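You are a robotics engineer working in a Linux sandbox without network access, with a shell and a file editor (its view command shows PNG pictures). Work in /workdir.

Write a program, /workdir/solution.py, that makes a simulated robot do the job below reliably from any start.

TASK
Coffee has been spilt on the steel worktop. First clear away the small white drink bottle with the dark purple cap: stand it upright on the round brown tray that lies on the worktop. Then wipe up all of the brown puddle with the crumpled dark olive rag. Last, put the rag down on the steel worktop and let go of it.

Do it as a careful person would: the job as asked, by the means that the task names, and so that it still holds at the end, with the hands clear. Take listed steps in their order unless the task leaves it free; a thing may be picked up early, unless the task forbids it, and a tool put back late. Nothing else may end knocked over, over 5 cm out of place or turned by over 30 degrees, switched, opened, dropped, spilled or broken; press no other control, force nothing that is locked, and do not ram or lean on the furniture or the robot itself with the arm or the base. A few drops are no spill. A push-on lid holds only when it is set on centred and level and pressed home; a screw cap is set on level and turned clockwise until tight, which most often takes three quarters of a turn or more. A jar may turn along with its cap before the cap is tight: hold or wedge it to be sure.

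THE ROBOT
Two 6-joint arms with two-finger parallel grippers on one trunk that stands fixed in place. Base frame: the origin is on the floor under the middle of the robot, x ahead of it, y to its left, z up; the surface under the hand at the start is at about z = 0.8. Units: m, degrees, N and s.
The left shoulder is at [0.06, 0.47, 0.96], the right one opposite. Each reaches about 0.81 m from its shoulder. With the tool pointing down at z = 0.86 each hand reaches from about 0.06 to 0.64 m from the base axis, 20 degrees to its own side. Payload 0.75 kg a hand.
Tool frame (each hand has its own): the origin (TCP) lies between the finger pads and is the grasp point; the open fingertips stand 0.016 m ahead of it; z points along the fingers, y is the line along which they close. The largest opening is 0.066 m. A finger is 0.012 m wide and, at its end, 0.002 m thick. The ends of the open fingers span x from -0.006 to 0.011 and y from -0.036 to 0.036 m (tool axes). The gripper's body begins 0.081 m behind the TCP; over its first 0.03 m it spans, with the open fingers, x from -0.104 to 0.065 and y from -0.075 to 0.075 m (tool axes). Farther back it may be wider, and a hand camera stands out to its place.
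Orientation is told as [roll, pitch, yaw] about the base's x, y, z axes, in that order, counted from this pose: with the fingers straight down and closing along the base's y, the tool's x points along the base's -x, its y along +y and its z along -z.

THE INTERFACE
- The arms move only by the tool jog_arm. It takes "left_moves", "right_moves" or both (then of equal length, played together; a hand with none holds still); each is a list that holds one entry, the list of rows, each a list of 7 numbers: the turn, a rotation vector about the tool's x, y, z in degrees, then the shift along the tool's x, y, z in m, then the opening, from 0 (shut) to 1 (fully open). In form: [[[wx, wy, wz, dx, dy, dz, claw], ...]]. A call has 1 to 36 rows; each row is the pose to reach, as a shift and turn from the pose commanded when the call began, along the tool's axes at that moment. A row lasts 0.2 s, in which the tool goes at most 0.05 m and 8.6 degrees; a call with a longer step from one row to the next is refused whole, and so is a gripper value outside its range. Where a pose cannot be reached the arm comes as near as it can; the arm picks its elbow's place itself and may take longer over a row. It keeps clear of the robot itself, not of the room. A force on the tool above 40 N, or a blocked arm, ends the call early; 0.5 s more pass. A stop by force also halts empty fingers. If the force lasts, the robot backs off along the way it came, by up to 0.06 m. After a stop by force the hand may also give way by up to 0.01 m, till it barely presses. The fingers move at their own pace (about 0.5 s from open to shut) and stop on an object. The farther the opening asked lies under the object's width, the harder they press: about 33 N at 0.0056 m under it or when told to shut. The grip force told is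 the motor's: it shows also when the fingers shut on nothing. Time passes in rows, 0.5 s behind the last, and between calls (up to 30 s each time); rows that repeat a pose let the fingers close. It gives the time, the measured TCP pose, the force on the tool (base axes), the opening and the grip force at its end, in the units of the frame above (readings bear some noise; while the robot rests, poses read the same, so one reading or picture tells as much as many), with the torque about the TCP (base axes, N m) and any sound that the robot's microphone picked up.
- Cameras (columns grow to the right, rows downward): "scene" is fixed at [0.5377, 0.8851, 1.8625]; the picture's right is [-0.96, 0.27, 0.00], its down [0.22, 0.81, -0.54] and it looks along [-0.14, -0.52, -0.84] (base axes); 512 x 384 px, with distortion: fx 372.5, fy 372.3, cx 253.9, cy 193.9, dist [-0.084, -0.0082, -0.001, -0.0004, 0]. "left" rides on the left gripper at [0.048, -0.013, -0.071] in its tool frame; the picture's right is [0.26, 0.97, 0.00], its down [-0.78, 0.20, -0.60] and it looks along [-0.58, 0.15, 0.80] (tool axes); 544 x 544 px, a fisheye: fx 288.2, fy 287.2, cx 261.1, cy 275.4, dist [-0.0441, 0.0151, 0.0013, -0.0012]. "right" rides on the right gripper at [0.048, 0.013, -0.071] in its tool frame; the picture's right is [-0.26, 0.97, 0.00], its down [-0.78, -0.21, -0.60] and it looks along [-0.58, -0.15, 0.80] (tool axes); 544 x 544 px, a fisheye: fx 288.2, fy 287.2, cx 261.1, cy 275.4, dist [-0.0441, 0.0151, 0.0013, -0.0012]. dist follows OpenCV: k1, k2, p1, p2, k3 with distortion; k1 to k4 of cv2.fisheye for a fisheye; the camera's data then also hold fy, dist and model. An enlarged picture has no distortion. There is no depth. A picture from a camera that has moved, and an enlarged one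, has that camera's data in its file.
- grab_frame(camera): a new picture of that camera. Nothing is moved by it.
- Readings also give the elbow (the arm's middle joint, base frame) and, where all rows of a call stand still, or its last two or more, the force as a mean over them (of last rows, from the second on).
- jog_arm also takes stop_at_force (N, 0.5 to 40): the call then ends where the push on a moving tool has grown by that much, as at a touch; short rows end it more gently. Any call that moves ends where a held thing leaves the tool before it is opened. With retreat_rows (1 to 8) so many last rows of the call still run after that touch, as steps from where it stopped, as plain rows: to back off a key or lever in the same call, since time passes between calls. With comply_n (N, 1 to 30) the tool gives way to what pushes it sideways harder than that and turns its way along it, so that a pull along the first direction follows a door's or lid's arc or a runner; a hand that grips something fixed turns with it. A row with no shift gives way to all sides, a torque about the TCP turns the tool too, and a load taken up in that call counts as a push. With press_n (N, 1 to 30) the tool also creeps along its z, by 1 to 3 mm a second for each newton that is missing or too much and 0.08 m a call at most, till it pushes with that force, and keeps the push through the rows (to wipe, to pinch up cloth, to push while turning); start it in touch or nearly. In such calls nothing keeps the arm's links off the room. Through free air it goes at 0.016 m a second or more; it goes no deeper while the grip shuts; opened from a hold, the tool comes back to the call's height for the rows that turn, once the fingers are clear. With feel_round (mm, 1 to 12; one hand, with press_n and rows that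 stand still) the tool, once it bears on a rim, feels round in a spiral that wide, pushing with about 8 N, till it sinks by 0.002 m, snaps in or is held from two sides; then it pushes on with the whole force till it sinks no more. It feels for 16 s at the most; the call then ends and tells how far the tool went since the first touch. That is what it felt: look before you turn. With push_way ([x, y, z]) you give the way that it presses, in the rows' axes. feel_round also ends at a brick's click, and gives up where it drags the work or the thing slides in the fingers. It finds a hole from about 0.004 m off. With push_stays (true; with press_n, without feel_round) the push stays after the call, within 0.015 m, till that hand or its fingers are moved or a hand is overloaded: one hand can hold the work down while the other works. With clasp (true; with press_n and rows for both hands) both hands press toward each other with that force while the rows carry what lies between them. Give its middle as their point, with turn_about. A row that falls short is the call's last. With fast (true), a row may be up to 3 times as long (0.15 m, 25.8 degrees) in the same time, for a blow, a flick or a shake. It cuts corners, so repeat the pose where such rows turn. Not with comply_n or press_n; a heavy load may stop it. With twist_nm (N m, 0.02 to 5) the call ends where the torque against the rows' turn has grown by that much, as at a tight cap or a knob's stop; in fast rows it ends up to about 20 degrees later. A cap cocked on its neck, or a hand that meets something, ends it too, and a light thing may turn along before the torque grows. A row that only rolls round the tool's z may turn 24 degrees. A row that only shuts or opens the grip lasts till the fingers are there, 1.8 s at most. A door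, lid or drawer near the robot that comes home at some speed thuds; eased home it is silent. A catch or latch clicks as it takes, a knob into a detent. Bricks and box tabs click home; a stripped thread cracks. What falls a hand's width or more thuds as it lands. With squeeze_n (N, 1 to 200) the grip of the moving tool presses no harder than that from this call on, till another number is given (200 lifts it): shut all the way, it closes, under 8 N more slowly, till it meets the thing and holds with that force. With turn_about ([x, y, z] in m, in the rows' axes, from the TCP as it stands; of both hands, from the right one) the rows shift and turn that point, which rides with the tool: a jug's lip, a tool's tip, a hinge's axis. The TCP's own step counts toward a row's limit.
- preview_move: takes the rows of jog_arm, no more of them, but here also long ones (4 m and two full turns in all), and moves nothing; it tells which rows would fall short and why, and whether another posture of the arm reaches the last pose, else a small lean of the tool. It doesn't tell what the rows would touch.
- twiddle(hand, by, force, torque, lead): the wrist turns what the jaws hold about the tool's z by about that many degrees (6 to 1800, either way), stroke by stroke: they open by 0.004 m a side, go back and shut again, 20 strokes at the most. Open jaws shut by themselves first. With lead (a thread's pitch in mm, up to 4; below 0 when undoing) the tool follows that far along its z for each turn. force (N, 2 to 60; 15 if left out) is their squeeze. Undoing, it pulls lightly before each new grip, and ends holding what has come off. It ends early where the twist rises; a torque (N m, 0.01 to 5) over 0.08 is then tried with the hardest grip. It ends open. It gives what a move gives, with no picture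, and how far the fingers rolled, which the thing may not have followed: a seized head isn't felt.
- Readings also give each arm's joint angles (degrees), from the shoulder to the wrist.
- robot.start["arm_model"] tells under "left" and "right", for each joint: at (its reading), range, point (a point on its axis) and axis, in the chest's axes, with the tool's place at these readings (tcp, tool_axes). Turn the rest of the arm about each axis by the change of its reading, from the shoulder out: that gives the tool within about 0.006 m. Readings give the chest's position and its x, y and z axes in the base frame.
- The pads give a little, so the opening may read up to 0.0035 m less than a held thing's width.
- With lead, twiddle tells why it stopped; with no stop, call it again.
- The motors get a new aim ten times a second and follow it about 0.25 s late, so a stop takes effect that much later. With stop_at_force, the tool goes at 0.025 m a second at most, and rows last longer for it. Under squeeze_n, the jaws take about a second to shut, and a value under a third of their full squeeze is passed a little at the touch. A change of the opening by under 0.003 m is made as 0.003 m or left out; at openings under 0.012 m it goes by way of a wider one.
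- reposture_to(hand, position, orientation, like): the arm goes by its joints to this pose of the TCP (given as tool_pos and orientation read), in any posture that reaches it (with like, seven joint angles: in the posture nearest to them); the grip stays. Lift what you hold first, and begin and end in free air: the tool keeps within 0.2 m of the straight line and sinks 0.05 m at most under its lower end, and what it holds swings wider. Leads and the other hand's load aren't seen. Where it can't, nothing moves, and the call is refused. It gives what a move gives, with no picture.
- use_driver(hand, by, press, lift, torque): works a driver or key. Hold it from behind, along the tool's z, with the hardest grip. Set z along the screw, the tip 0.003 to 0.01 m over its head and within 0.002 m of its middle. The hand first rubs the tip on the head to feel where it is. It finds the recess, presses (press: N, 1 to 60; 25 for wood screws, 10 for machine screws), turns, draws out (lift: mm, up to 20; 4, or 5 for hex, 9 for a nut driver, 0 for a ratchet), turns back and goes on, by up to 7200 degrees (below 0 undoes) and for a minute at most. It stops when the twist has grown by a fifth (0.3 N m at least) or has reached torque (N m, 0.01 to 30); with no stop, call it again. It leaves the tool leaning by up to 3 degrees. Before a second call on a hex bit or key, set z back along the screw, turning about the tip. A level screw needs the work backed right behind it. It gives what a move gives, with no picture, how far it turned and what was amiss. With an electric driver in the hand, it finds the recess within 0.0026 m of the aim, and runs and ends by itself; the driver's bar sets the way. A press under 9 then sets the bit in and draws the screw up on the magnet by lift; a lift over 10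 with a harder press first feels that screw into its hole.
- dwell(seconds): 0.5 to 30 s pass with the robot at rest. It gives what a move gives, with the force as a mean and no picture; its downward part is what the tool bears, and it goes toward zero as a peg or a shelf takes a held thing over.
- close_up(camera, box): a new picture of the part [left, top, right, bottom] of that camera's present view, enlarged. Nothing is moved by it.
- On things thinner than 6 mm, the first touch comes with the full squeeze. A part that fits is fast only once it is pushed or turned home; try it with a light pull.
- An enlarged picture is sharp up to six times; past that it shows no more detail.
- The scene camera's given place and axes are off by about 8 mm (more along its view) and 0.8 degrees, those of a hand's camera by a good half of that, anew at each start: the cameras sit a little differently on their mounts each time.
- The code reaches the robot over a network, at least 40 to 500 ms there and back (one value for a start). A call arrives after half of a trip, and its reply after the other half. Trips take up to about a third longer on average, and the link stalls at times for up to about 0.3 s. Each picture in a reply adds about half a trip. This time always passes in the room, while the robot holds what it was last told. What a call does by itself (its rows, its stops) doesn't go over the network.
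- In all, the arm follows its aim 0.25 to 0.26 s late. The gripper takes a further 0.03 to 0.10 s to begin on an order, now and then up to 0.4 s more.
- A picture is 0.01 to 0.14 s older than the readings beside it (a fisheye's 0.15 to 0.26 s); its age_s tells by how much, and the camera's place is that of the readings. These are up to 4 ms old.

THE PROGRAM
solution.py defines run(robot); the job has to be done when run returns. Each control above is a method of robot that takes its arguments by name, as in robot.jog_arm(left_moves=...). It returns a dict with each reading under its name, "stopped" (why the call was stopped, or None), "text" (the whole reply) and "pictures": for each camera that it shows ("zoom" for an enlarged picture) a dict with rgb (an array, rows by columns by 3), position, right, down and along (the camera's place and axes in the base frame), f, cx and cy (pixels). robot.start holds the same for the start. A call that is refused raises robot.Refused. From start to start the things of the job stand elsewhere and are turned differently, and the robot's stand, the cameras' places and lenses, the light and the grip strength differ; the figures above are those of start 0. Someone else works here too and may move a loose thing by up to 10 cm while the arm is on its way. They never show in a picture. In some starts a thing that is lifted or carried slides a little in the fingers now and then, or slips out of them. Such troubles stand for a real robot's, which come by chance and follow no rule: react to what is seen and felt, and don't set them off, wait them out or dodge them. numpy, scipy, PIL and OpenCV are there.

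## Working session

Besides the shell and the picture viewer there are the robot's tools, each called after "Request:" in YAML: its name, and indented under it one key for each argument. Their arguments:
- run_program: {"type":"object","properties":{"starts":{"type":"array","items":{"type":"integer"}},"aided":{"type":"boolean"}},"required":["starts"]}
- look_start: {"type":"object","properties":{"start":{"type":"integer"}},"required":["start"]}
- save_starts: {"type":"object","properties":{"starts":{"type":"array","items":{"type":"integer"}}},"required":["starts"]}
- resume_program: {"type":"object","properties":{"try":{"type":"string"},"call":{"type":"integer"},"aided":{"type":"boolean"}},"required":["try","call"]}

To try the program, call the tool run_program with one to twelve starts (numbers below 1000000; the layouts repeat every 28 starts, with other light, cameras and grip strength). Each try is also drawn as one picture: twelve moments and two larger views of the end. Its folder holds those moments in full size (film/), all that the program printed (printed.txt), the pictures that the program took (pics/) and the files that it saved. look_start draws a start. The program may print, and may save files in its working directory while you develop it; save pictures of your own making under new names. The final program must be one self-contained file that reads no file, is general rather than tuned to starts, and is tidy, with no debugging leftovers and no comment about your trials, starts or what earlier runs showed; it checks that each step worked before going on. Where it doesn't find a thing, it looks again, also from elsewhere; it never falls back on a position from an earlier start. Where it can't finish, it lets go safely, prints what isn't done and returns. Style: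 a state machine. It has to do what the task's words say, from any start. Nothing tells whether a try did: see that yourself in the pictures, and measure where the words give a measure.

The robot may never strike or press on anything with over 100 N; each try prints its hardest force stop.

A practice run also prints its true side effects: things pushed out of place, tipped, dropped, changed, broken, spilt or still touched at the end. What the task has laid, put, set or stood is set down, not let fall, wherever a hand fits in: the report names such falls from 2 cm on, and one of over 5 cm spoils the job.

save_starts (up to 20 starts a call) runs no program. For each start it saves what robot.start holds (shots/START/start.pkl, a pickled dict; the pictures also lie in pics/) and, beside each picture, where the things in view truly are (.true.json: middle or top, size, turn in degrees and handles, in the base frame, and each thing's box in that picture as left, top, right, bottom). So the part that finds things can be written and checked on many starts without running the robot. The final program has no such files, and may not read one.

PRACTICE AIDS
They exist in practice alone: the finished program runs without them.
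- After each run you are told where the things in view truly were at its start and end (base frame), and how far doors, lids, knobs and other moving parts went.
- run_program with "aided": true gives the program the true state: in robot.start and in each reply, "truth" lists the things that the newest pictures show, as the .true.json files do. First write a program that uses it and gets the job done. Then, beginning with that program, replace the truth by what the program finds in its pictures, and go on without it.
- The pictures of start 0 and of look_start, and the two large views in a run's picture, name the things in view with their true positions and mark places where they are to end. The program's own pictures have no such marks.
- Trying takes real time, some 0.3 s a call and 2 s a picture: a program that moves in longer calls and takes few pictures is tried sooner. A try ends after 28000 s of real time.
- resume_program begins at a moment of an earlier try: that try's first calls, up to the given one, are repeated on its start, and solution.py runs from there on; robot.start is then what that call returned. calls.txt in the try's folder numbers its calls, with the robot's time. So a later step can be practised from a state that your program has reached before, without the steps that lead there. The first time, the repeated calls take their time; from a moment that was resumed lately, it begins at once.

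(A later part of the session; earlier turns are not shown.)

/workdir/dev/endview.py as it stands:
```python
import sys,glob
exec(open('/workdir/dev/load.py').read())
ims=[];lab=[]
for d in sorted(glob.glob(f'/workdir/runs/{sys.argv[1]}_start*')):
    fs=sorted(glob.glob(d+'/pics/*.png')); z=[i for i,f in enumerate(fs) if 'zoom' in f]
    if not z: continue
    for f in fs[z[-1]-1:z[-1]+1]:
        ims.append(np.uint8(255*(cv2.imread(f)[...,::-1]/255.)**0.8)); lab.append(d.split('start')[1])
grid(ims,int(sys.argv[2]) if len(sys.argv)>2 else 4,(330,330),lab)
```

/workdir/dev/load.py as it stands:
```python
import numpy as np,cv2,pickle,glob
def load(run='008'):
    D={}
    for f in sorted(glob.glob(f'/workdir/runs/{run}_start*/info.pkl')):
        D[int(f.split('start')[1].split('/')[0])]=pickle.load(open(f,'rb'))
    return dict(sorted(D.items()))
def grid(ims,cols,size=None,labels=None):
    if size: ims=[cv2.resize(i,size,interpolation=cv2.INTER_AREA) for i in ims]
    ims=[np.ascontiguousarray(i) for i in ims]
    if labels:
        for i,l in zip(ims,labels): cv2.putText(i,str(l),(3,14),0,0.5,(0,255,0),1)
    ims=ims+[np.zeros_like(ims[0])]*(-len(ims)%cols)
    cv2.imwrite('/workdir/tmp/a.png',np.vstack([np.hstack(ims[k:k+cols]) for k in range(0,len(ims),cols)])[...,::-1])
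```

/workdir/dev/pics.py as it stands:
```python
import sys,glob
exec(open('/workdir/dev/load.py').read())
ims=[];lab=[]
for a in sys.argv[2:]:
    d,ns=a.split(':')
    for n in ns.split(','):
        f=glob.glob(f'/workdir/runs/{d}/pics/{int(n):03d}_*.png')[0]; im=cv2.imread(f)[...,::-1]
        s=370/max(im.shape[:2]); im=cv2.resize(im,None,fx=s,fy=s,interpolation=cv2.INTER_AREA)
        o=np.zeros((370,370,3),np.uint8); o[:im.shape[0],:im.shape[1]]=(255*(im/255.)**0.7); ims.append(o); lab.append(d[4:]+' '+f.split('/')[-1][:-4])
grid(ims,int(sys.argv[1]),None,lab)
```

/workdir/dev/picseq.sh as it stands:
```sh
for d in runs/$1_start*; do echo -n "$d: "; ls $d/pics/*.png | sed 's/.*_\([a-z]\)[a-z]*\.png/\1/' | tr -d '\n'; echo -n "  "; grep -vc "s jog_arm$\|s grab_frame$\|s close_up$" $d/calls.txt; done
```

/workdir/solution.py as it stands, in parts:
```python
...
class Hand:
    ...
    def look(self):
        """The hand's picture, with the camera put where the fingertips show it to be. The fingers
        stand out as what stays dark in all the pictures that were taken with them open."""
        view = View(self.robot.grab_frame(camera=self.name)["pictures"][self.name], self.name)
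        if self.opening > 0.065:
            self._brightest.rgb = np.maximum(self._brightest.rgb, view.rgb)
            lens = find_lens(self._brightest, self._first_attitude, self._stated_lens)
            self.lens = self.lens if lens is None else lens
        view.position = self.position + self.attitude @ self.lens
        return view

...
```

Request:
run_program:
  starts: [132,133,134,135,136,137,138,139,140,141,142,143]

```text
start 132: the program ran to its end; ended at 188 s after 80 calls; force stops 0; side effects: none; picture: runs/045_start132/film.png
truly, at the start (base frame, m): yoghurt drink bottle middle [0.411, -0.049, 0.893], turned 104.0 degrees; serving tray middle [0.48, 0.18, 0.812], turned -90.0 degrees; wiping rag middle [0.528, -0.125, 0.814], its own corners [[0.463, -0.073, 0.802], [0.552, -0.043, 0.802], [0.533, -0.036, 0.804], [0.459, -0.235, 0.811]], 31% lying open; steel worktop top [0.5, 0.2, 0.8], turned -90.0 degrees; bottle cap middle [0.411, -0.049, 0.98], turned 104.0 degrees; saucer middle [0.521, 0.439, 0.81], turned -90.0 degrees
truly, at the end (base frame, m): yoghurt drink bottle middle [0.494, 0.199, 0.898], turned 130.0 degrees; serving tray middle [0.48, 0.18, 0.812], turned -90.0 degrees; wiping rag middle [0.529, -0.137, 0.813], its own corners [[0.481, -0.119, 0.802], [0.541, -0.05, 0.802], [0.525, -0.049, 0.804], [0.479, -0.165, 0.802]], 26% lying open; steel worktop top [0.5, 0.2, 0.8], turned -90.0 degrees; scale power key middle [0.44, -0.413, 0.823], slid to -0.0 (shut 0.0, open 0.002); scale tare key middle [0.459, -0.547, 0.823], slid to -0.0 (shut 0.0, open 0.002); bottle cap middle [0.628, -0.49, 1.106], turned 20.0 degrees; bar scale middle [0.506, -0.472, 0.815], turned -82.0 degrees; coffee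 cup middle [0.311, 0.713, 0.834], turned -178.0 degrees; bottle cap middle [0.494, 0.199, 0.985], turned 130.0 degrees; coffee cup middle [0.508, 0.578, 0.834], turned -117.0 degrees; saucer middle [0.521, 0.439, 0.81], turned -90.0 degrees; blood orange syrup bottle middle [0.628, -0.49, 0.957], turned 20.0 degrees; bottle cap middle [0.664, -0.396, 1.034], turned -98.0 degrees; bottle cap middle [0.648, -0.668, 1.034], turned -145.0 degrees; coconut milk bottle middle [0.664, -0.396, 0.919], turned -98.0 degrees
truly, parts that move: scale tare key slides from 0 (shut) to 2 (open) mm: -0 at the start, -0 to -0 on the way, -0 at the end; scale power key slides from 0 (shut) to 2 (open) mm: -0 at the start, -0 to -0 on the way, -0 at the end
Done: the bottle stands on the tray, the puddle is wiped up, the rag is put down.

start 133: the program ran to its end; ended at 186 s after 82 calls; force stops 0; side effects: none; picture: runs/045_start133/film.png
truly, at the start (base frame, m): yoghurt drink bottle middle [0.442, 0.002, 0.893], turned -178.0 degrees; serving tray middle [0.53, 0.23, 0.812], turned -90.0 degrees; wiping rag middle [0.578, -0.075, 0.814], its own corners [[0.513, -0.023, 0.802], [0.602, 0.007, 0.802], [0.583, 0.015, 0.804], [0.509, -0.185, 0.811]], 31% lying open; steel worktop top [0.55, 0.25, 0.8], turned -90.0 degrees; bottle cap middle [0.442, 0.002, 0.98], turned -178.0 degrees; saucer middle [0.57, 0.489, 0.81], turned -90.0 degrees; coffee cup middle [0.558, 0.628, 0.834], turned -117.0 degrees
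truly, at the end (base frame, m): yoghurt drink bottle middle [0.514, 0.271, 0.898], turned -150.0 degrees; serving tray middle [0.53, 0.23, 0.812], turned -90.0 degrees; wiping rag middle [0.571, -0.085, 0.815], its own corners [[0.545, -0.041, 0.802], [0.583, -0.001, 0.802], [0.552, -0.003, 0.802], [0.509, -0.101, 0.802]], 27% lying open; steel worktop top [0.55, 0.25, 0.8], turned -90.0 degrees; bottle cap middle [0.514, 0.271, 0.985], turned -150.0 degrees; scale tare key middle [0.509, -0.497, 0.823], slid to -0.0 (shut 0.0, open 0.002); scale power key middle [0.49, -0.362, 0.823], slid to -0.0 (shut 0.0, open 0.002); bottle cap middle [0.678, -0.44, 1.106], turned 20.0 degrees; coffee cup middle [0.361, 0.763, 0.834], turned -178.0 degrees; bar scale middle [0.556, -0.422, 0.815], turned -82.0 degrees; saucer middle [0.57, 0.489, 0.81], turned -90.0 degrees; coffee cup middle [0.558, 0.628, 0.834], turned -117.0 degrees; blood orange syrup bottle middle [0.678, -0.44, 0.957], turned 20.0 degrees
truly, parts that move: scale power key slides from 0 (shut) to 2 (open) mm: -0 at the start, -0 to -0 on the way, -0 at the end; scale tare key slides from 0 (shut) to 2 (open) mm: -0 at the start, -0 to -0 on the way, -0 at the end
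Done: the bottle stands on the tray, the puddle is wiped up, the rag is put down.

start 134: the program ran to its end; ended at 174 s after 74 calls; force stops 0; side effects: none; picture: runs/045_start134/film.png
truly, at the start (base frame, m): yoghurt drink bottle middle [0.464, -0.062, 0.893], turned 77.0 degrees; serving tray middle [0.53, 0.18, 0.812], turned -90.0 degrees; wiping rag middle [0.578, -0.125, 0.814], its own corners [[0.513, -0.073, 0.802], [0.602, -0.043, 0.802], [0.583, -0.036, 0.804], [0.509, -0.235, 0.811]], 31% lying open; steel worktop top [0.55, 0.2, 0.8], turned -90.0 degrees; bottle cap middle [0.464, -0.062, 0.98], turned 77.0 degrees; bottle cap middle [0.736, -0.303, 0.949], turned -110.0 degrees; bar scale middle [0.556, -0.472, 0.815], turned -82.0 degrees; mint sprig middle [0.723, -0.233, 0.837], turned -90.0 degrees; bottle cap middle [0.714, -0.396, 1.034], turned -98.0 degrees; ribbed glass middle [0.723, -0.233, 0.836], turned -90.0 degrees; squeeze bottle middle [0.736, -0.303, 0.869], turned -110.0 degrees; coconut milk bottle middle [0.714, -0.396, 0.919], turned -98.0 degrees; steel muddler middle [0.769, -0.204, 0.883], turned -90.0 degrees; bar spoon middle [0.786, -0.175, 0.959], turned 132.0 degrees; scale tare key middle [0.509, -0.547, 0.823], slid to -0.0 (shut 0.0, open 0.002); bottle cap middle [0.678, -0.49, 1.106], turned 20.0 degrees
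truly, at the end (base frame, m): yoghurt drink bottle middle [0.519, 0.13, 0.898], turned 93.0 degrees; serving tray middle [0.53, 0.18, 0.812], turned -90.0 degrees; wiping rag middle [0.582, -0.163, 0.816], its own corners [[0.566, -0.115, 0.802], [0.607, -0.085, 0.802], [0.586, -0.079, 0.802], [0.534, -0.174, 0.802]], 26% lying open; steel worktop top [0.55, 0.2, 0.8], turned -90.0 degrees; scale power key middle [0.49, -0.413, 0.823], slid to -0.0 (shut 0.0, open 0.002); scale tare key middle [0.509, -0.547, 0.823], slid to -0.0 (shut 0.0, open 0.002); coffee cup middle [0.361, 0.713, 0.834], turned -178.0 degrees; bar scale middle [0.556, -0.472, 0.815], turned -82.0 degrees; bottle cap middle [0.678, -0.49, 1.106], turned 20.0 degrees; coffee cup middle [0.558, 0.578, 0.834], turned -117.0 degrees; saucer middle [0.571, 0.439, 0.81], turned -90.0 degrees; bottle cap middle [0.519, 0.13, 0.985], turned 93.0 degrees; blood orange syrup bottle middle [0.678, -0.49, 0.957], turned 20.0 degrees
truly, parts that move: scale tare key slides from 0 (shut) to 2 (open) mm: -0 at the start, -0 to -0 on the way, -0 at the end; scale power key slides from 0 (shut) to 2 (open) mm: -0 at the start, -0 to -0 on the way, -0 at the end
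Done: the bottle stands on the tray, the puddle is wiped up, the rag is put down.

start 135: the program ran to its end; ended at 203 s after 102 calls; force stops 0; side effects: none; picture: runs/045_start135/film.png
truly, at the start (base frame, m): yoghurt drink bottle middle [0.395, -0.094, 0.893], turned 92.0 degrees; serving tray middle [0.48, 0.13, 0.812], turned -90.0 degrees; wiping rag middle [0.528, -0.175, 0.814], its own corners [[0.463, -0.123, 0.802], [0.552, -0.093, 0.802], [0.533, -0.086, 0.804], [0.459, -0.285, 0.811]], 31% lying open; steel worktop top [0.5, 0.15, 0.8], turned -90.0 degrees; bottle cap middle [0.395, -0.094, 0.98], turned 92.0 degrees; bottle cap middle [0.686, -0.353, 0.949], turned -110.0 degrees
truly, at the end (base frame, m): yoghurt drink bottle middle [0.48, 0.11, 0.898], turned 123.0 degrees; serving tray middle [0.48, 0.13, 0.812], turned -90.0 degrees; wiping rag middle [0.535, -0.185, 0.815], its own corners [[0.515, -0.136, 0.802], [0.556, -0.107, 0.802], [0.537, -0.103, 0.802], [0.469, -0.212, 0.802]], 25% lying open; steel worktop top [0.5, 0.15, 0.8], turned -90.0 degrees; scale power key middle [0.44, -0.463, 0.823], slid to -0.0 (shut 0.0, open 0.002); coffee cup middle [0.311, 0.663, 0.834], turned -178.0 degrees; scale tare key middle [0.459, -0.597, 0.823], slid to -0.0 (shut 0.0, open 0.002); bottle cap middle [0.628, -0.54, 1.106], turned 20.0 degrees; bar scale middle [0.506, -0.522, 0.815], turned -82.0 degrees; coffee cup middle [0.508, 0.528, 0.834], turned -117.0 degrees; bottle cap middle [0.664, -0.446, 1.034], turned -98.0 degrees; blood orange syrup bottle middle [0.628, -0.54, 0.957], turned 20.0 degrees; saucer middle [0.521, 0.389, 0.81], turned -90.0 degrees; coffee cup middle [0.495, 0.698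, 0.834], turned -156.0 degrees; coconut milk bottle middle [0.664, -0.446, 0.919], turned -98.0 degrees; bottle cap middle [0.48, 0.11, 0.985], turned 123.0 degrees
truly, parts that move: scale power key slides from 0 (shut) to 2 (open) mm: -0 at the start, -0 to -0 on the way, -0 at the end; scale tare key slides from 0 (shut) to 2 (open) mm: -0 at the start, -0 to -0 on the way, -0 at the end
Done: the bottle stands on the tray, the puddle is wiped up, the rag is put down.

start 136: the program ran to its end; ended at 166 s after 76 calls; force stops 0; side effects: none; picture: runs/045_start136/film.png
truly, at the start (base frame, m): yoghurt drink bottle middle [0.416, -0.056, 0.893], turned 82.0 degrees; serving tray middle [0.567, 0.174, 0.812], turned 90.0 degrees; wiping rag middle [0.528, -0.125, 0.814], its own corners [[0.463, -0.073, 0.802], [0.552, -0.043, 0.802], [0.533, -0.036, 0.804], [0.459, -0.235, 0.811]], 31% lying open; steel worktop top [0.5, 0.2, 0.8], turned -90.0 degrees; bottle cap middle [0.416, -0.056, 0.98], turned 82.0 degrees; saucer middle [0.521, 0.439, 0.81], turned -90.0 degrees
truly, at the end (base frame, m): yoghurt drink bottle middle [0.554, 0.168, 0.898], turned 107.0 degrees; serving tray middle [0.567, 0.174, 0.812], turned 90.0 degrees; wiping rag middle [0.533, -0.141, 0.815], its own corners [[0.479, -0.122, 0.802], [0.546, -0.055, 0.802], [0.526, -0.051, 0.802], [0.483, -0.18, 0.802]], 26% lying open; steel worktop top [0.5, 0.2, 0.8], turned -90.0 degrees; scale power key middle [0.44, -0.413, 0.823], slid to -0.0 (shut 0.0, open 0.002); scale tare key middle [0.459, -0.547, 0.823], slid to -0.0 (shut 0.0, open 0.002); bottle cap middle [0.628, -0.49, 1.106], turned 20.0 degrees; bar scale middle [0.506, -0.472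, 0.815], turned -82.0 degrees; coffee cup middle [0.311, 0.713, 0.834], turned -178.0 degrees; coffee cup middle [0.508, 0.578, 0.834], turned -117.0 degrees; saucer middle [0.521, 0.439, 0.81], turned -90.0 degrees; blood orange syrup bottle middle [0.628, -0.49, 0.957], turned 20.0 degrees; bottle cap middle [0.664, -0.396, 1.034], turned -98.0 degrees; bottle cap middle [0.648, -0.668, 1.034], turned -145.0 degrees; bottle cap middle [0.554, 0.168, 0.985], turned 107.0 degrees; coconut milk bottle middle [0.664, -0.396, 0.919], turned -98.0 degrees
truly, parts that move: scale power key slides from 0 (shut) to 2 (open) mm: -0 at the start, -0 to -0 on the way, -0 at the end; scale tare key slides from 0 (shut) to 2 (open) mm: -0 at the start, -0 to -0 on the way, -0 at the end
Done: the bottle stands on the tray, the puddle is wiped up, the rag is put down.

start 137: the program ran to its end; ended at 163 s after 79 calls; force stops 0; side effects: none; picture: runs/045_start137/film.png
truly, at the start (base frame, m): yoghurt drink bottle middle [0.435, -0.048, 0.893], turned 89.0 degrees; serving tray middle [0.53, 0.18, 0.812], turned -90.0 degrees; wiping rag middle [0.578, -0.125, 0.814], its own corners [[0.513, -0.073, 0.802], [0.602, -0.043, 0.802], [0.583, -0.035, 0.804], [0.509, -0.235, 0.811]], 31% lying open; steel worktop top [0.55, 0.2, 0.8], turned -90.0 degrees; bottle cap middle [0.435, -0.048, 0.98], turned 89.0 degrees; saucer middle [0.57, 0.439, 0.81], turned -90.0 degrees; mint sprig middle [0.723, -0.233, 0.837], turned -90.0 degrees; ribbed glass middle [0.723, -0.233, 0.836], turned -90.0 degrees; bottle cap middle [0.736, -0.303, 0.949], turned -110.0 degrees
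truly, at the end (base frame, m): yoghurt drink bottle middle [0.502, 0.162, 0.898], turned 108.0 degrees; serving tray middle [0.53, 0.18, 0.812], turned -90.0 degrees; wiping rag middle [0.572, -0.146, 0.816], its own corners [[0.539, -0.117, 0.802], [0.56, -0.06, 0.804], [0.565, -0.062, 0.807], [0.533, -0.171, 0.802]], 23% lying open; steel worktop top [0.55, 0.2, 0.8], turned -90.0 degrees; scale power key middle [0.49, -0.412, 0.823], slid to -0.0 (shut 0.0, open 0.002); scale tare key middle [0.509, -0.547, 0.823], slid to -0.0 (shut 0.0, open 0.002); coffee cup middle [0.361, 0.713, 0.834], turned -178.0 degrees; bar scale middle [0.556, -0.472, 0.815], turned -82.0 degrees; bottle cap middle [0.678, -0.49, 1.106], turned 20.0 degrees; bottle cap middle [0.502, 0.162, 0.985], turned 108.0 degrees; coffee cup middle [0.558, 0.578, 0.834], turned -117.0 degrees; saucer middle [0.57, 0.439, 0.81], turned -90.0 degrees; blood orange syrup bottle middle [0.678, -0.49, 0.957], turned 20.0 degrees
truly, parts that move: scale power key slides from 0 (shut) to 2 (open) mm: -0 at the start, -0 to -0 on the way, -0 at the end; scale tare key slides from 0 (shut) to 2 (open) mm: -0 at the start, -0 to -0 on the way, -0 at the end
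Done: the bottle stands on the tray, the puddle is wiped up, the rag is put down.

start 138: the program ran to its end; ended at 167 s after 80 calls; force stops 0; side effects: none; picture: runs/045_start138/film.png
truly, at the start (base frame, m): yoghurt drink bottle middle [0.398, 0.003, 0.893], turned 91.0 degrees; serving tray middle [0.48, 0.23, 0.812], turned -90.0 degrees; wiping rag middle [0.528, -0.075, 0.814], its own corners [[0.463, -0.023, 0.802], [0.552, 0.007, 0.802], [0.533, 0.015, 0.804], [0.459, -0.185, 0.811]], 31% lying open; steel worktop top [0.5, 0.25, 0.8], turned -90.0 degrees; bottle cap middle [0.398, 0.003, 0.98], turned 91.0 degrees; scale power key middle [0.44, -0.362, 0.823], slid to -0.0 (shut 0.0, open 0.002)
truly, at the end (base frame, m): yoghurt drink bottle middle [0.484, 0.208, 0.898], turned 112.0 degrees; serving tray middle [0.48, 0.23, 0.812], turned -90.0 degrees; wiping rag middle [0.532, -0.091, 0.814], its own corners [[0.475, -0.091, 0.802], [0.542, -0.006, 0.802], [0.526, -0.006, 0.805], [0.471, -0.136, 0.802]], 25% lying open; steel worktop top [0.5, 0.25, 0.8], turned -90.0 degrees; scale tare key middle [0.459, -0.497, 0.823], slid to -0.0 (shut 0.0, open 0.002); scale power key middle [0.44, -0.362, 0.823], slid to -0.0 (shut 0.0, open 0.002); bottle cap middle [0.484, 0.208, 0.985], turned 112.0 degrees; bottle cap middle [0.628, -0.44, 1.106], turned 20.0 degrees; bar scale middle [0.506, -0.422, 0.815], turned -82.0 degrees; saucer middle [0.52, 0.489, 0.81], turned -90.0 degrees; blood orange syrup bottle middle [0.628, -0.44, 0.957], turned 20.0 degrees; coffee cup middle [0.508, 0.628, 0.834], turned -117.0 degrees; coffee cup middle [0.311, 0.763, 0.834], turned -178.0 degrees; bottle cap middle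 [0.648, -0.618, 1.034], turned -145.0 degrees; bottle cap middle [0.664, -0.346, 1.034], turned -98.0 degrees; bottle cap middle [0.72, -0.462, 1.081], turned -140.0 degrees
truly, parts that move: scale power key slides from 0 (shut) to 2 (open) mm: -0 at the start, -0 to -0 on the way, -0 at the end; scale tare key slides from 0 (shut) to 2 (open) mm: -0 at the start, -0 to -0 on the way, -0 at the end
Done: the bottle stands on the tray, the puddle is wiped up, the rag is put down.

start 139: the program ran to its end; ended at 201 s after 79 calls; force stops 0; side effects: none; picture: runs/045_start139/film.png
truly, at the start (base frame, m): yoghurt drink bottle middle [0.413, -0.038, 0.893], turned 96.0 degrees; serving tray middle [0.474, 0.216, 0.812], turned 87.0 degrees; wiping rag middle [0.528, -0.075, 0.814], its own corners [[0.463, -0.023, 0.802], [0.552, 0.007, 0.802], [0.533, 0.014, 0.804], [0.459, -0.185, 0.811]], 31% lying open; steel worktop top [0.5, 0.25, 0.8], turned -90.0 degrees; bottle cap middle [0.413, -0.038, 0.98], turned 96.0 degrees; scale power key middle [0.44, -0.363, 0.823], slid to -0.0 (shut 0.0, open 0.002); mint sprig middle [0.673, -0.183, 0.837], turned -90.0 degrees; bottle cap middle [0.686, -0.253, 0.949], turned -110.0 degrees; ribbed glass middle [0.673, -0.183, 0.836], turned -90.0 degrees; bar spoon middle [0.736, -0.125, 0.959], turned 132.0 degrees; steel muddler middle [0.719, -0.154, 0.883], turned -90.0 degrees; bottle cap middle [0.664, -0.346, 1.034], turned -98.0 degrees; squeeze bottle middle [0.686, -0.253, 0.869], turned -110.0 degrees; bar scale middle [0.506, -0.422, 0.815], turned -82.0 degrees; coconut milk bottle middle [0.664, -0.346, 0.919], turned -98.0 degrees; long muddler middle [0.772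, -0.13, 0.977], turned -90.0 degrees
truly, at the end (base frame, m): yoghurt drink bottle middle [0.46, 0.184, 0.898], turned 114.0 degrees; serving tray middle [0.474, 0.216, 0.812], turned 87.0 degrees; wiping rag middle [0.54, -0.092, 0.816], its own corners [[0.506, -0.084, 0.802], [0.562, -0.009, 0.802], [0.54, -0.004, 0.802], [0.479, -0.139, 0.802]], 25% lying open; steel worktop top [0.5, 0.25, 0.8], turned -90.0 degrees; scale tare key middle [0.459, -0.497, 0.823], slid to -0.0 (shut 0.0, open 0.002); scale power key middle [0.44, -0.363, 0.823], slid to -0.0 (shut 0.0, open 0.002); bottle cap middle [0.628, -0.44, 1.106], turned 20.0 degrees; bottle cap middle [0.46, 0.184, 0.985], turned 114.0 degrees; bar scale middle [0.506, -0.422, 0.815], turned -82.0 degrees; saucer middle [0.521, 0.489, 0.81], turned -90.0 degrees; coffee cup middle [0.311, 0.763, 0.834], turned -178.0 degrees; coffee cup middle [0.508, 0.628, 0.834], turned -117.0 degrees; blood orange syrup bottle middle [0.628, -0.44, 0.957], turned 20.0 degrees; bottle cap middle [0.648, -0.618, 1.034], turned -145.0 degrees; bottle cap middle [0.664, -0.346, 1.034], turned -98.0 degrees; bottle cap middle [0.72, -0.462, 1.081], turned -140.0 degrees
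truly, parts that move: scale power key slides from 0 (shut) to 2 (open) mm: -0 at the start, -0 to -0 on the way, -0 at the end; scale tare key slides from 0 (shut) to 2 (open) mm: -0 at the start, -0 to -0 on the way, -0 at the end
Done: the bottle stands on the tray, the puddle is wiped up, the rag is put down.

start 140: the program ran to its end; ended at 175 s after 83 calls; force stops 0; side effects: none; picture: runs/045_start140/film.png
truly, at the start (base frame, m): yoghurt drink bottle middle [0.405, -0.054, 0.893], turned -156.0 degrees; serving tray middle [0.48, 0.18, 0.812], turned -90.0 degrees; wiping rag middle [0.528, -0.125, 0.814], its own corners [[0.463, -0.073, 0.802], [0.552, -0.043, 0.802], [0.533, -0.035, 0.804], [0.459, -0.235, 0.811]], 31% lying open; steel worktop top [0.5, 0.2, 0.8], turned -90.0 degrees; bottle cap middle [0.405, -0.054, 0.98], turned -155.0 degrees; scale power key middle [0.44, -0.412, 0.823], slid to -0.0 (shut 0.0, open 0.002); mint sprig middle [0.673, -0.233, 0.837], turned -90.0 degrees; bottle cap middle [0.686, -0.303, 0.949], turned -110.0 degrees; ribbed glass middle [0.673, -0.233, 0.836], turned -90.0 degrees; bar spoon middle [0.736, -0.175, 0.959], turned 132.0 degrees; steel muddler middle [0.719, -0.204, 0.883], turned -90.0 degrees; squeeze bottle middle [0.686, -0.303, 0.869], turned -110.0 degrees; bottle cap middle [0.664, -0.396, 1.034], turned -98.0 degrees; saucer middle [0.52, 0.439, 0.81], turned -90.0 degrees; bar scale middle [0.506, -0.472, 0.815], turned -82.0 degrees; long muddler middle [0.772, -0.179, 0.977], turned -90.0 degrees
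truly, at the end (base frame, m): yoghurt drink bottle middle [0.485, 0.162, 0.898], turned -138.0 degrees; serving tray middle [0.48, 0.18, 0.812], turned -90.0 degrees; wiping rag middle [0.532, -0.137, 0.814], its own corners [[0.487, -0.105, 0.802], [0.529, -0.052, 0.802], [0.523, -0.053, 0.805], [0.488, -0.163, 0.802]], 25% lying open; steel worktop top [0.5, 0.2, 0.8], turned -90.0 degrees; scale power key middle [0.44, -0.412, 0.823], slid to -0.0 (shut 0.0, open 0.002); scale tare key middle [0.459, -0.547, 0.823], slid to -0.0 (shut 0.0, open 0.002); bottle cap middle [0.628, -0.49, 1.106], turned 20.0 degrees; bar scale middle [0.506, -0.472, 0.815], turned -82.0 degrees; coffee cup middle [0.311, 0.713, 0.834], turned -178.0 degrees; coffee cup middle [0.508, 0.578, 0.834], turned -117.0 degrees; saucer middle [0.52, 0.439, 0.81], turned -90.0 degrees; blood orange syrup bottle middle [0.628, -0.49, 0.957], turned 20.0 degrees; bottle cap middle [0.485, 0.162, 0.985], turned -138.0 degrees; bottle cap middle [0.664, -0.396, 1.034], turned -98.0 degrees; bottle cap middle [0.648, -0.668, 1.034], turned -145.0 degrees; coconut milk bottle middle [0.664, -0.396, 0.919], turned -98.0 degrees
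truly, parts that move: scale power key slides from 0 (shut) to 2 (open) mm: -0 at the start, -0 to -0 on the way, -0 at the end; scale tare key slides from 0 (shut) to 2 (open) mm: -0 at the start, -0 to -0 on the way, -0 at the end
Done: the bottle stands on the tray, the puddle is wiped up, the rag is put down.

start 141: the program ran to its end; ended at 190 s after 79 calls; force stops 0; side effects: none; picture: runs/045_start141/film.png
truly, at the start (base frame, m): yoghurt drink bottle middle [0.442, -0.053, 0.893], turned 101.0 degrees; serving tray middle [0.53, 0.18, 0.812], turned -90.0 degrees; wiping rag middle [0.578, -0.125, 0.814], its own corners [[0.513, -0.073, 0.802], [0.602, -0.043, 0.802], [0.583, -0.035, 0.804], [0.509, -0.235, 0.811]], 31% lying open; steel worktop top [0.55, 0.2, 0.8], turned -90.0 degrees; bottle cap middle [0.442, -0.053, 0.98], turned 101.0 degrees; mint sprig middle [0.723, -0.233, 0.837], turned -90.0 degrees; bottle cap middle [0.736, -0.303, 0.949], turned -110.0 degrees; ribbed glass middle [0.723, -0.233, 0.836], turned -90.0 degrees
truly, at the end (base frame, m): yoghurt drink bottle middle [0.506, 0.151, 0.898], turned 120.0 degrees; serving tray middle [0.53, 0.18, 0.812], turned -90.0 degrees; wiping rag middle [0.575, -0.151, 0.816], its own corners [[0.533, -0.129, 0.802], [0.598, -0.075, 0.802], [0.576, -0.069, 0.802], [0.524, -0.167, 0.802]], 24% lying open; steel worktop top [0.55, 0.2, 0.8], turned -90.0 degrees; scale power key middle [0.49, -0.412, 0.823], slid to -0.0 (shut 0.0, open 0.002); scale tare key middle [0.509, -0.547, 0.823], slid to -0.0 (shut 0.0, open 0.002); coffee cup middle [0.361, 0.713, 0.834], turned -178.0 degrees; bar scale middle [0.556, -0.472, 0.815], turned -82.0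 degrees; bottle cap middle [0.678, -0.49, 1.106], turned 20.0 degrees; coffee cup middle [0.558, 0.578, 0.834], turned -117.0 degrees; bottle cap middle [0.506, 0.151, 0.985], turned 120.0 degrees; saucer middle [0.57, 0.439, 0.81], turned -90.0 degrees; blood orange syrup bottle middle [0.678, -0.49, 0.957], turned 20.0 degrees
truly, parts that move: scale power key slides from 0 (shut) to 2 (open) mm: -0 at the start, -0 to -0 on the way, -0 at the end; scale tare key slides from 0 (shut) to 2 (open) mm: -0 at the start, -0 to -0 on the way, -0 at the end
Done: the bottle stands on the tray, the puddle is wiped up, the rag is put down.

start 142: the program ran to its end; ended at 162 s after 75 calls; force stops 0; side effects: none; picture: runs/045_start142/film.png
truly, at the start (base frame, m): yoghurt drink bottle middle [0.415, -0.067, 0.893], turned -88.0 degrees; serving tray middle [0.48, 0.18, 0.812], turned -90.0 degrees; wiping rag middle [0.528, -0.125, 0.814], its own corners [[0.463, -0.073, 0.802], [0.552, -0.043, 0.802], [0.533, -0.035, 0.804], [0.459, -0.235, 0.811]], 31% lying open; steel worktop top [0.5, 0.2, 0.8], turned -90.0 degrees; bottle cap middle [0.415, -0.067, 0.98], turned -88.0 degrees; saucer middle [0.52, 0.439, 0.81], turned -90.0 degrees; scale power key middle [0.44, -0.412, 0.823], slid to -0.0 (shut 0.0, open 0.002); mint sprig middle [0.673, -0.233, 0.837], turned -90.0 degrees; bottle cap middle [0.686, -0.303, 0.949], turned -110.0 degrees; ribbed glass middle [0.673, -0.233, 0.836], turned -90.0 degrees; bar spoon middle [0.736, -0.175, 0.959], turned 132.0 degrees; steel muddler middle [0.719, -0.204, 0.883], turned -90.0 degrees; squeeze bottle middle [0.686, -0.303, 0.869], turned -110.0 degrees; bottle cap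 middle [0.664, -0.396, 1.034], turned -98.0 degrees; bar scale middle [0.506, -0.472, 0.815], turned -82.0 degrees; long muddler middle [0.772, -0.179, 0.977], turned -90.0 degrees
truly, at the end (base frame, m): yoghurt drink bottle middle [0.484, 0.143, 0.898], turned -69.0 degrees; serving tray middle [0.48, 0.18, 0.812], turned -90.0 degrees; wiping rag middle [0.524, -0.145, 0.816], its own corners [[0.49, -0.092, 0.802], [0.55, -0.073, 0.802], [0.522, -0.069, 0.807], [0.455, -0.16, 0.802]], 28% lying open; steel worktop top [0.5, 0.2, 0.8], turned -90.0 degrees; scale power key middle [0.44, -0.412, 0.823], slid to -0.0 (shut 0.0, open 0.002); scale tare key middle [0.459, -0.547, 0.823], slid to -0.0 (shut 0.0, open 0.002); bottle cap middle [0.628, -0.49, 1.106], turned 20.0 degrees; coffee cup middle [0.311, 0.713, 0.834], turned -178.0 degrees; bar scale middle [0.506, -0.472, 0.815], turned -82.0 degrees; coffee cup middle [0.508, 0.578, 0.834], turned -117.0 degrees; saucer middle [0.52, 0.439, 0.81], turned -90.0 degrees; blood orange syrup bottle middle [0.628, -0.49, 0.957], turned 20.0 degrees; bottle cap middle [0.664, -0.396, 1.034], turned -98.0 degrees; bottle cap middle [0.484, 0.143, 0.985], turned -69.0 degrees; bottle cap middle [0.648, -0.668, 1.034], turned -145.0 degrees; coconut milk bottle middle [0.664, -0.396, 0.919], turned -98.0 degrees
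truly, parts that move: scale power key slides from 0 (shut) to 2 (open) mm: -0 at the start, -0 to -0 on the way, -0 at the end; scale tare key slides from 0 (shut) to 2 (open) mm: -0 at the start, -0 to -0 on the way, -0 at the end
Done: the bottle stands on the tray, the puddle is wiped up, the rag is put down.

start 143: the program ran to its end; ended at 171 s after 79 calls; force stops 0; side effects: none; picture: runs/045_start143/film.png
truly, at the start (base frame, m): yoghurt drink bottle middle [0.41, -0.052, 0.893], turned -22.0 degrees; serving tray middle [0.48, 0.18, 0.812], turned -90.0 degrees; wiping rag middle [0.528, -0.125, 0.814], its own corners [[0.463, -0.073, 0.802], [0.552, -0.043, 0.802], [0.533, -0.036, 0.804], [0.459, -0.235, 0.811]], 31% lying open; steel worktop top [0.5, 0.2, 0.8], turned -90.0 degrees; bottle cap middle [0.41, -0.052, 0.98], turned -22.0 degrees; scale power key middle [0.44, -0.413, 0.823], slid to -0.0 (shut 0.0, open 0.002); saucer middle [0.521, 0.439, 0.81], turned -90.0 degrees; bottle cap middle [0.686, -0.303, 0.949], turned -110.0 degrees; mint sprig middle [0.673, -0.233, 0.837], turned -90.0 degrees; bottle cap middle [0.664, -0.396, 1.034], turned -98.0 degrees; ribbed glass middle [0.673, -0.233, 0.836], turned -90.0 degrees; bar spoon middle [0.736, -0.175, 0.959], turned 132.0 degrees; steel muddler middle [0.719, -0.204, 0.883], turned -90.0 degrees; squeeze bottle middle [0.686, -0.303, 0.869], turned -110.0 degrees; bar scale middle [0.506, -0.472, 0.815], turned -82.0 degrees
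truly, at the end (base frame, m): yoghurt drink bottle middle [0.487, 0.203, 0.898], turned 3.0 degrees; serving tray middle [0.48, 0.18, 0.812], turned -90.0 degrees; wiping rag middle [0.524, -0.137, 0.814], its own corners [[0.474, -0.112, 0.802], [0.528, -0.052, 0.802], [0.514, -0.052, 0.804], [0.487, -0.158, 0.802]], 26% lying open; steel worktop top [0.5, 0.2, 0.8], turned -90.0 degrees; scale power key middle [0.44, -0.413, 0.823], slid to -0.0 (shut 0.0, open 0.002); scale tare key middle [0.459, -0.547, 0.823], slid to -0.0 (shut 0.0, open 0.002); bottle cap middle [0.628, -0.49, 1.106], turned 20.0 degrees; bottle cap middle [0.487, 0.203, 0.985], turned 3.0 degrees; coffee cup middle [0.311, 0.713, 0.834], turned -178.0 degrees; bar scale middle [0.506, -0.472, 0.815], turned -82.0 degrees; coffee cup middle [0.508, 0.578, 0.834], turned -117.0 degrees; saucer middle [0.521, 0.439, 0.81], turned -90.0 degrees; blood orange syrup bottle middle [0.628, -0.49, 0.957], turned 20.0 degrees; bottle cap middle [0.664, -0.396, 1.034], turned -98.0 degrees; bottle cap middle [0.648, -0.668, 1.034], turned -145.0 degrees; coconut milk bottle middle [0.664, -0.396, 0.919], turned -98.0 degrees
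truly, parts that move: scale power key slides from 0 (shut) to 2 (open) mm: -0 at the start, -0 to -0 on the way, -0 at the end; scale tare key slides from 0 (shut) to 2 (open) mm: -0 at the start, -0 to -0 on the way, -0 at the end
Done: the bottle stands on the tray, the puddle is wiped up, the rag is put down.
```

```bash
cd /workdir; cmp solution.py tmp/final_v2.py && echo same; bash dev/picseq.sh 045; python3 dev/endview.py 045 6
```

```text
same
runs/045_start132: lrslslllslsrrrrrsrzr  0
runs/045_start133: lrslslllslsrrrrrrsrzr  0
runs/045_start134: lrslslllslsrrrrsrzr  0
runs/045_start135: lrslsllllslllslsrrrrrrsrzr  0
runs/045_start136: lrslslllslsrrrrrsrzr  0
runs/045_start137: lrslslllslsrrrrrsrzr  0
runs/045_start138: lrslslllslsrrrrrrsrzr  0
runs/045_start139: lrslslllslsrrrrrrsrzr  0
runs/045_start140: lrslslllslsrrrrrsrzr  0
runs/045_start141: lrslslllslsrrrrrsrzr  0
runs/045_start142: lrslslllslsrrrrrsrzr  0
runs/045_start143: lrslslllslsrrrrrsrzr  0
```

View /workdir/tmp/a.png

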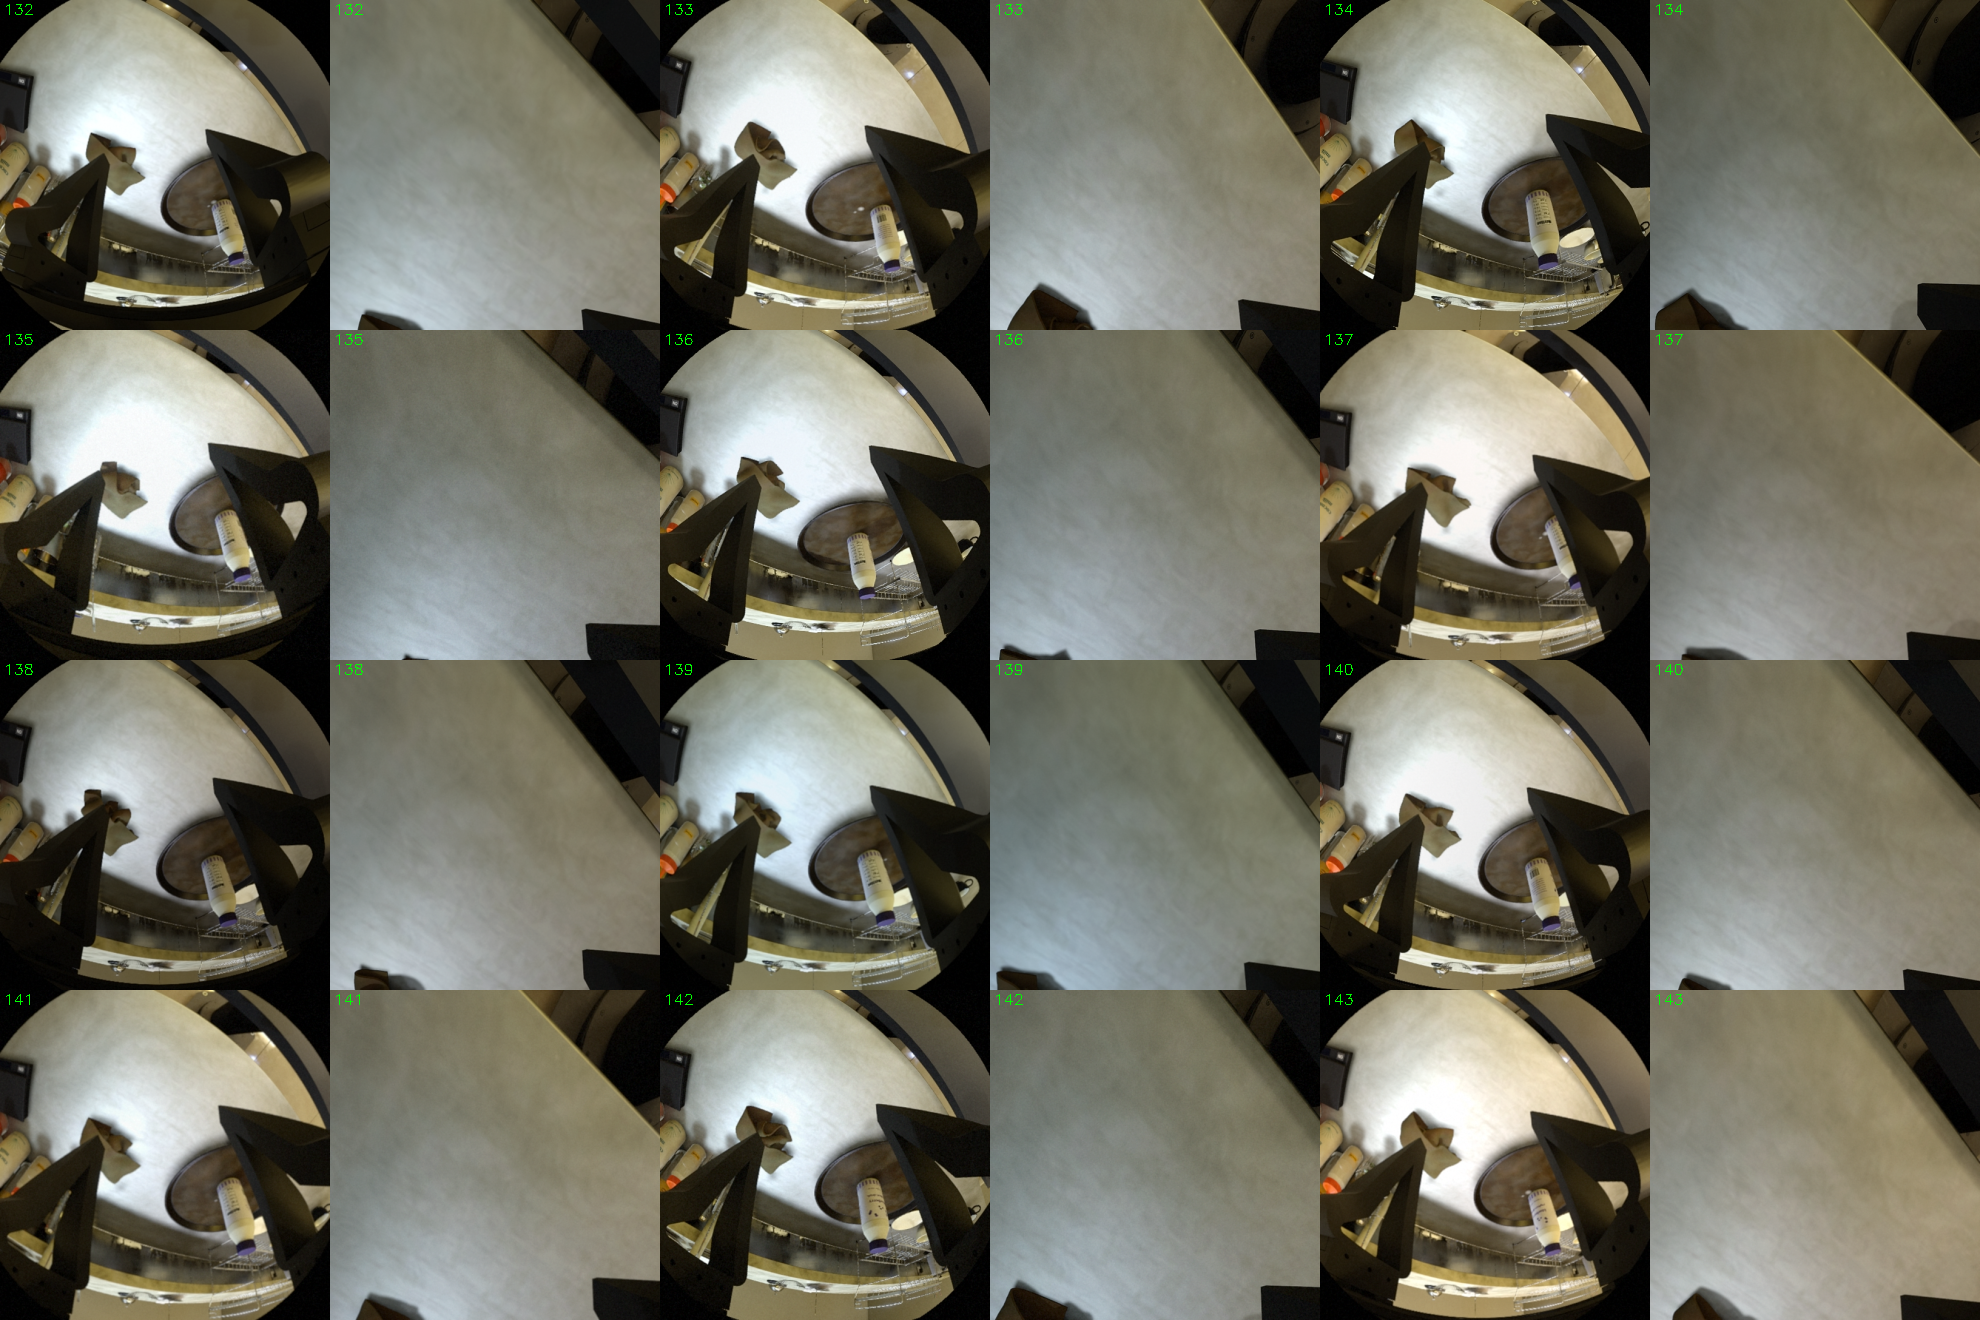

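```bash
cd /workdir && ls runs/045_start135/pics/*.png | sed 's/.*\///; s/.png//' | head -16 | tr '\n' ' '; echo; sed -n 8,34p runs/045_start135/calls.txt | tr '\n' ';' | sed 's/jog_arm/j/g; s/grab_frame/G/g'; echo
N=$(ls runs/045_start135/pics/*_left.png | sed 's/.*\///; s/_left.png//' | sed -n '5,6p' | sed 's/^0*//' | paste -sd,); python3 dev/pics.py 2 045_start135:$N
python3 - <<'E'
import ast,re
s=open('/workdir/solution.py').read(); t=ast.parse(s)
defs={n.name for n in ast.walk(t) if isinstance(n,(ast.FunctionDef,ast.ClassDef))}
for n in t.body:
    if isinstance(n,ast.Assign):
        defs|={x.id for x in ast.walk(n.targets[0]) if isinstance(x,ast.Name)}
    if isinstance(n,(ast.Import,ast.ImportFrom)): defs|={a.asname or a.name for a in n.names}
print("used once only:",[d for d in defs if len(re.findall(r'\b'+d+r'\b',s))<2])
print(re.findall(r'.*\b(?:trial|debug|TODO|earlier|truth|start \d+)\b.*',s))
E
cmp solution.py runs/045_start143/solution.py && echo "delivered file is the one that ran"
```

```text
000_left 000_right 000_scene 005_left 006_scene 008_left 011_left 013_left 026_left 027_scene 029_left 038_left 041_left 054_scene 063_left 067_scene 
8 13.6 s j;9 13.8 s G;10 15.8 s j;11 16.0 s G;12 18.3 s j;13 19.4 s j;14 21.1 s j;15 22.4 s j;16 24.4 s j;17 26.7 s j;18 27.6 s j;19 29.3 s j;20 31.8 s j;21 32.0 s G;22 32.5 s G;23 35.0 s j;24 35.2 s G;25 37.7 s j;26 38.9 s j;27 40.0 s j;28 41.1 s j;29 42.2 s j;30 43.4 s j;31 43.5 s G;32 45.6 s j;33 46.9 s j;34 47.1 s G;
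used once only: []
[]
delivered file is the one that ran
```

View /workdir/tmp/a.png

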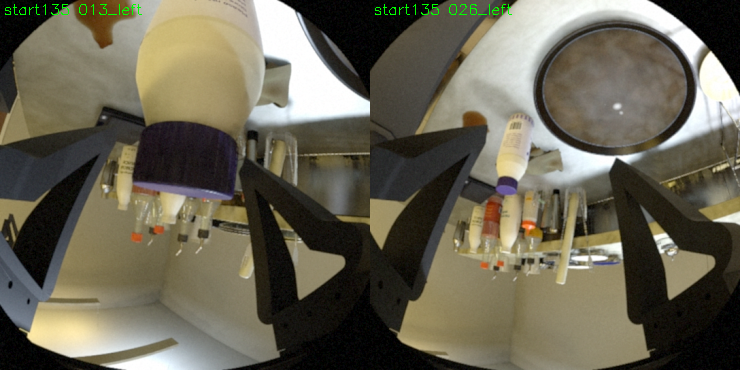

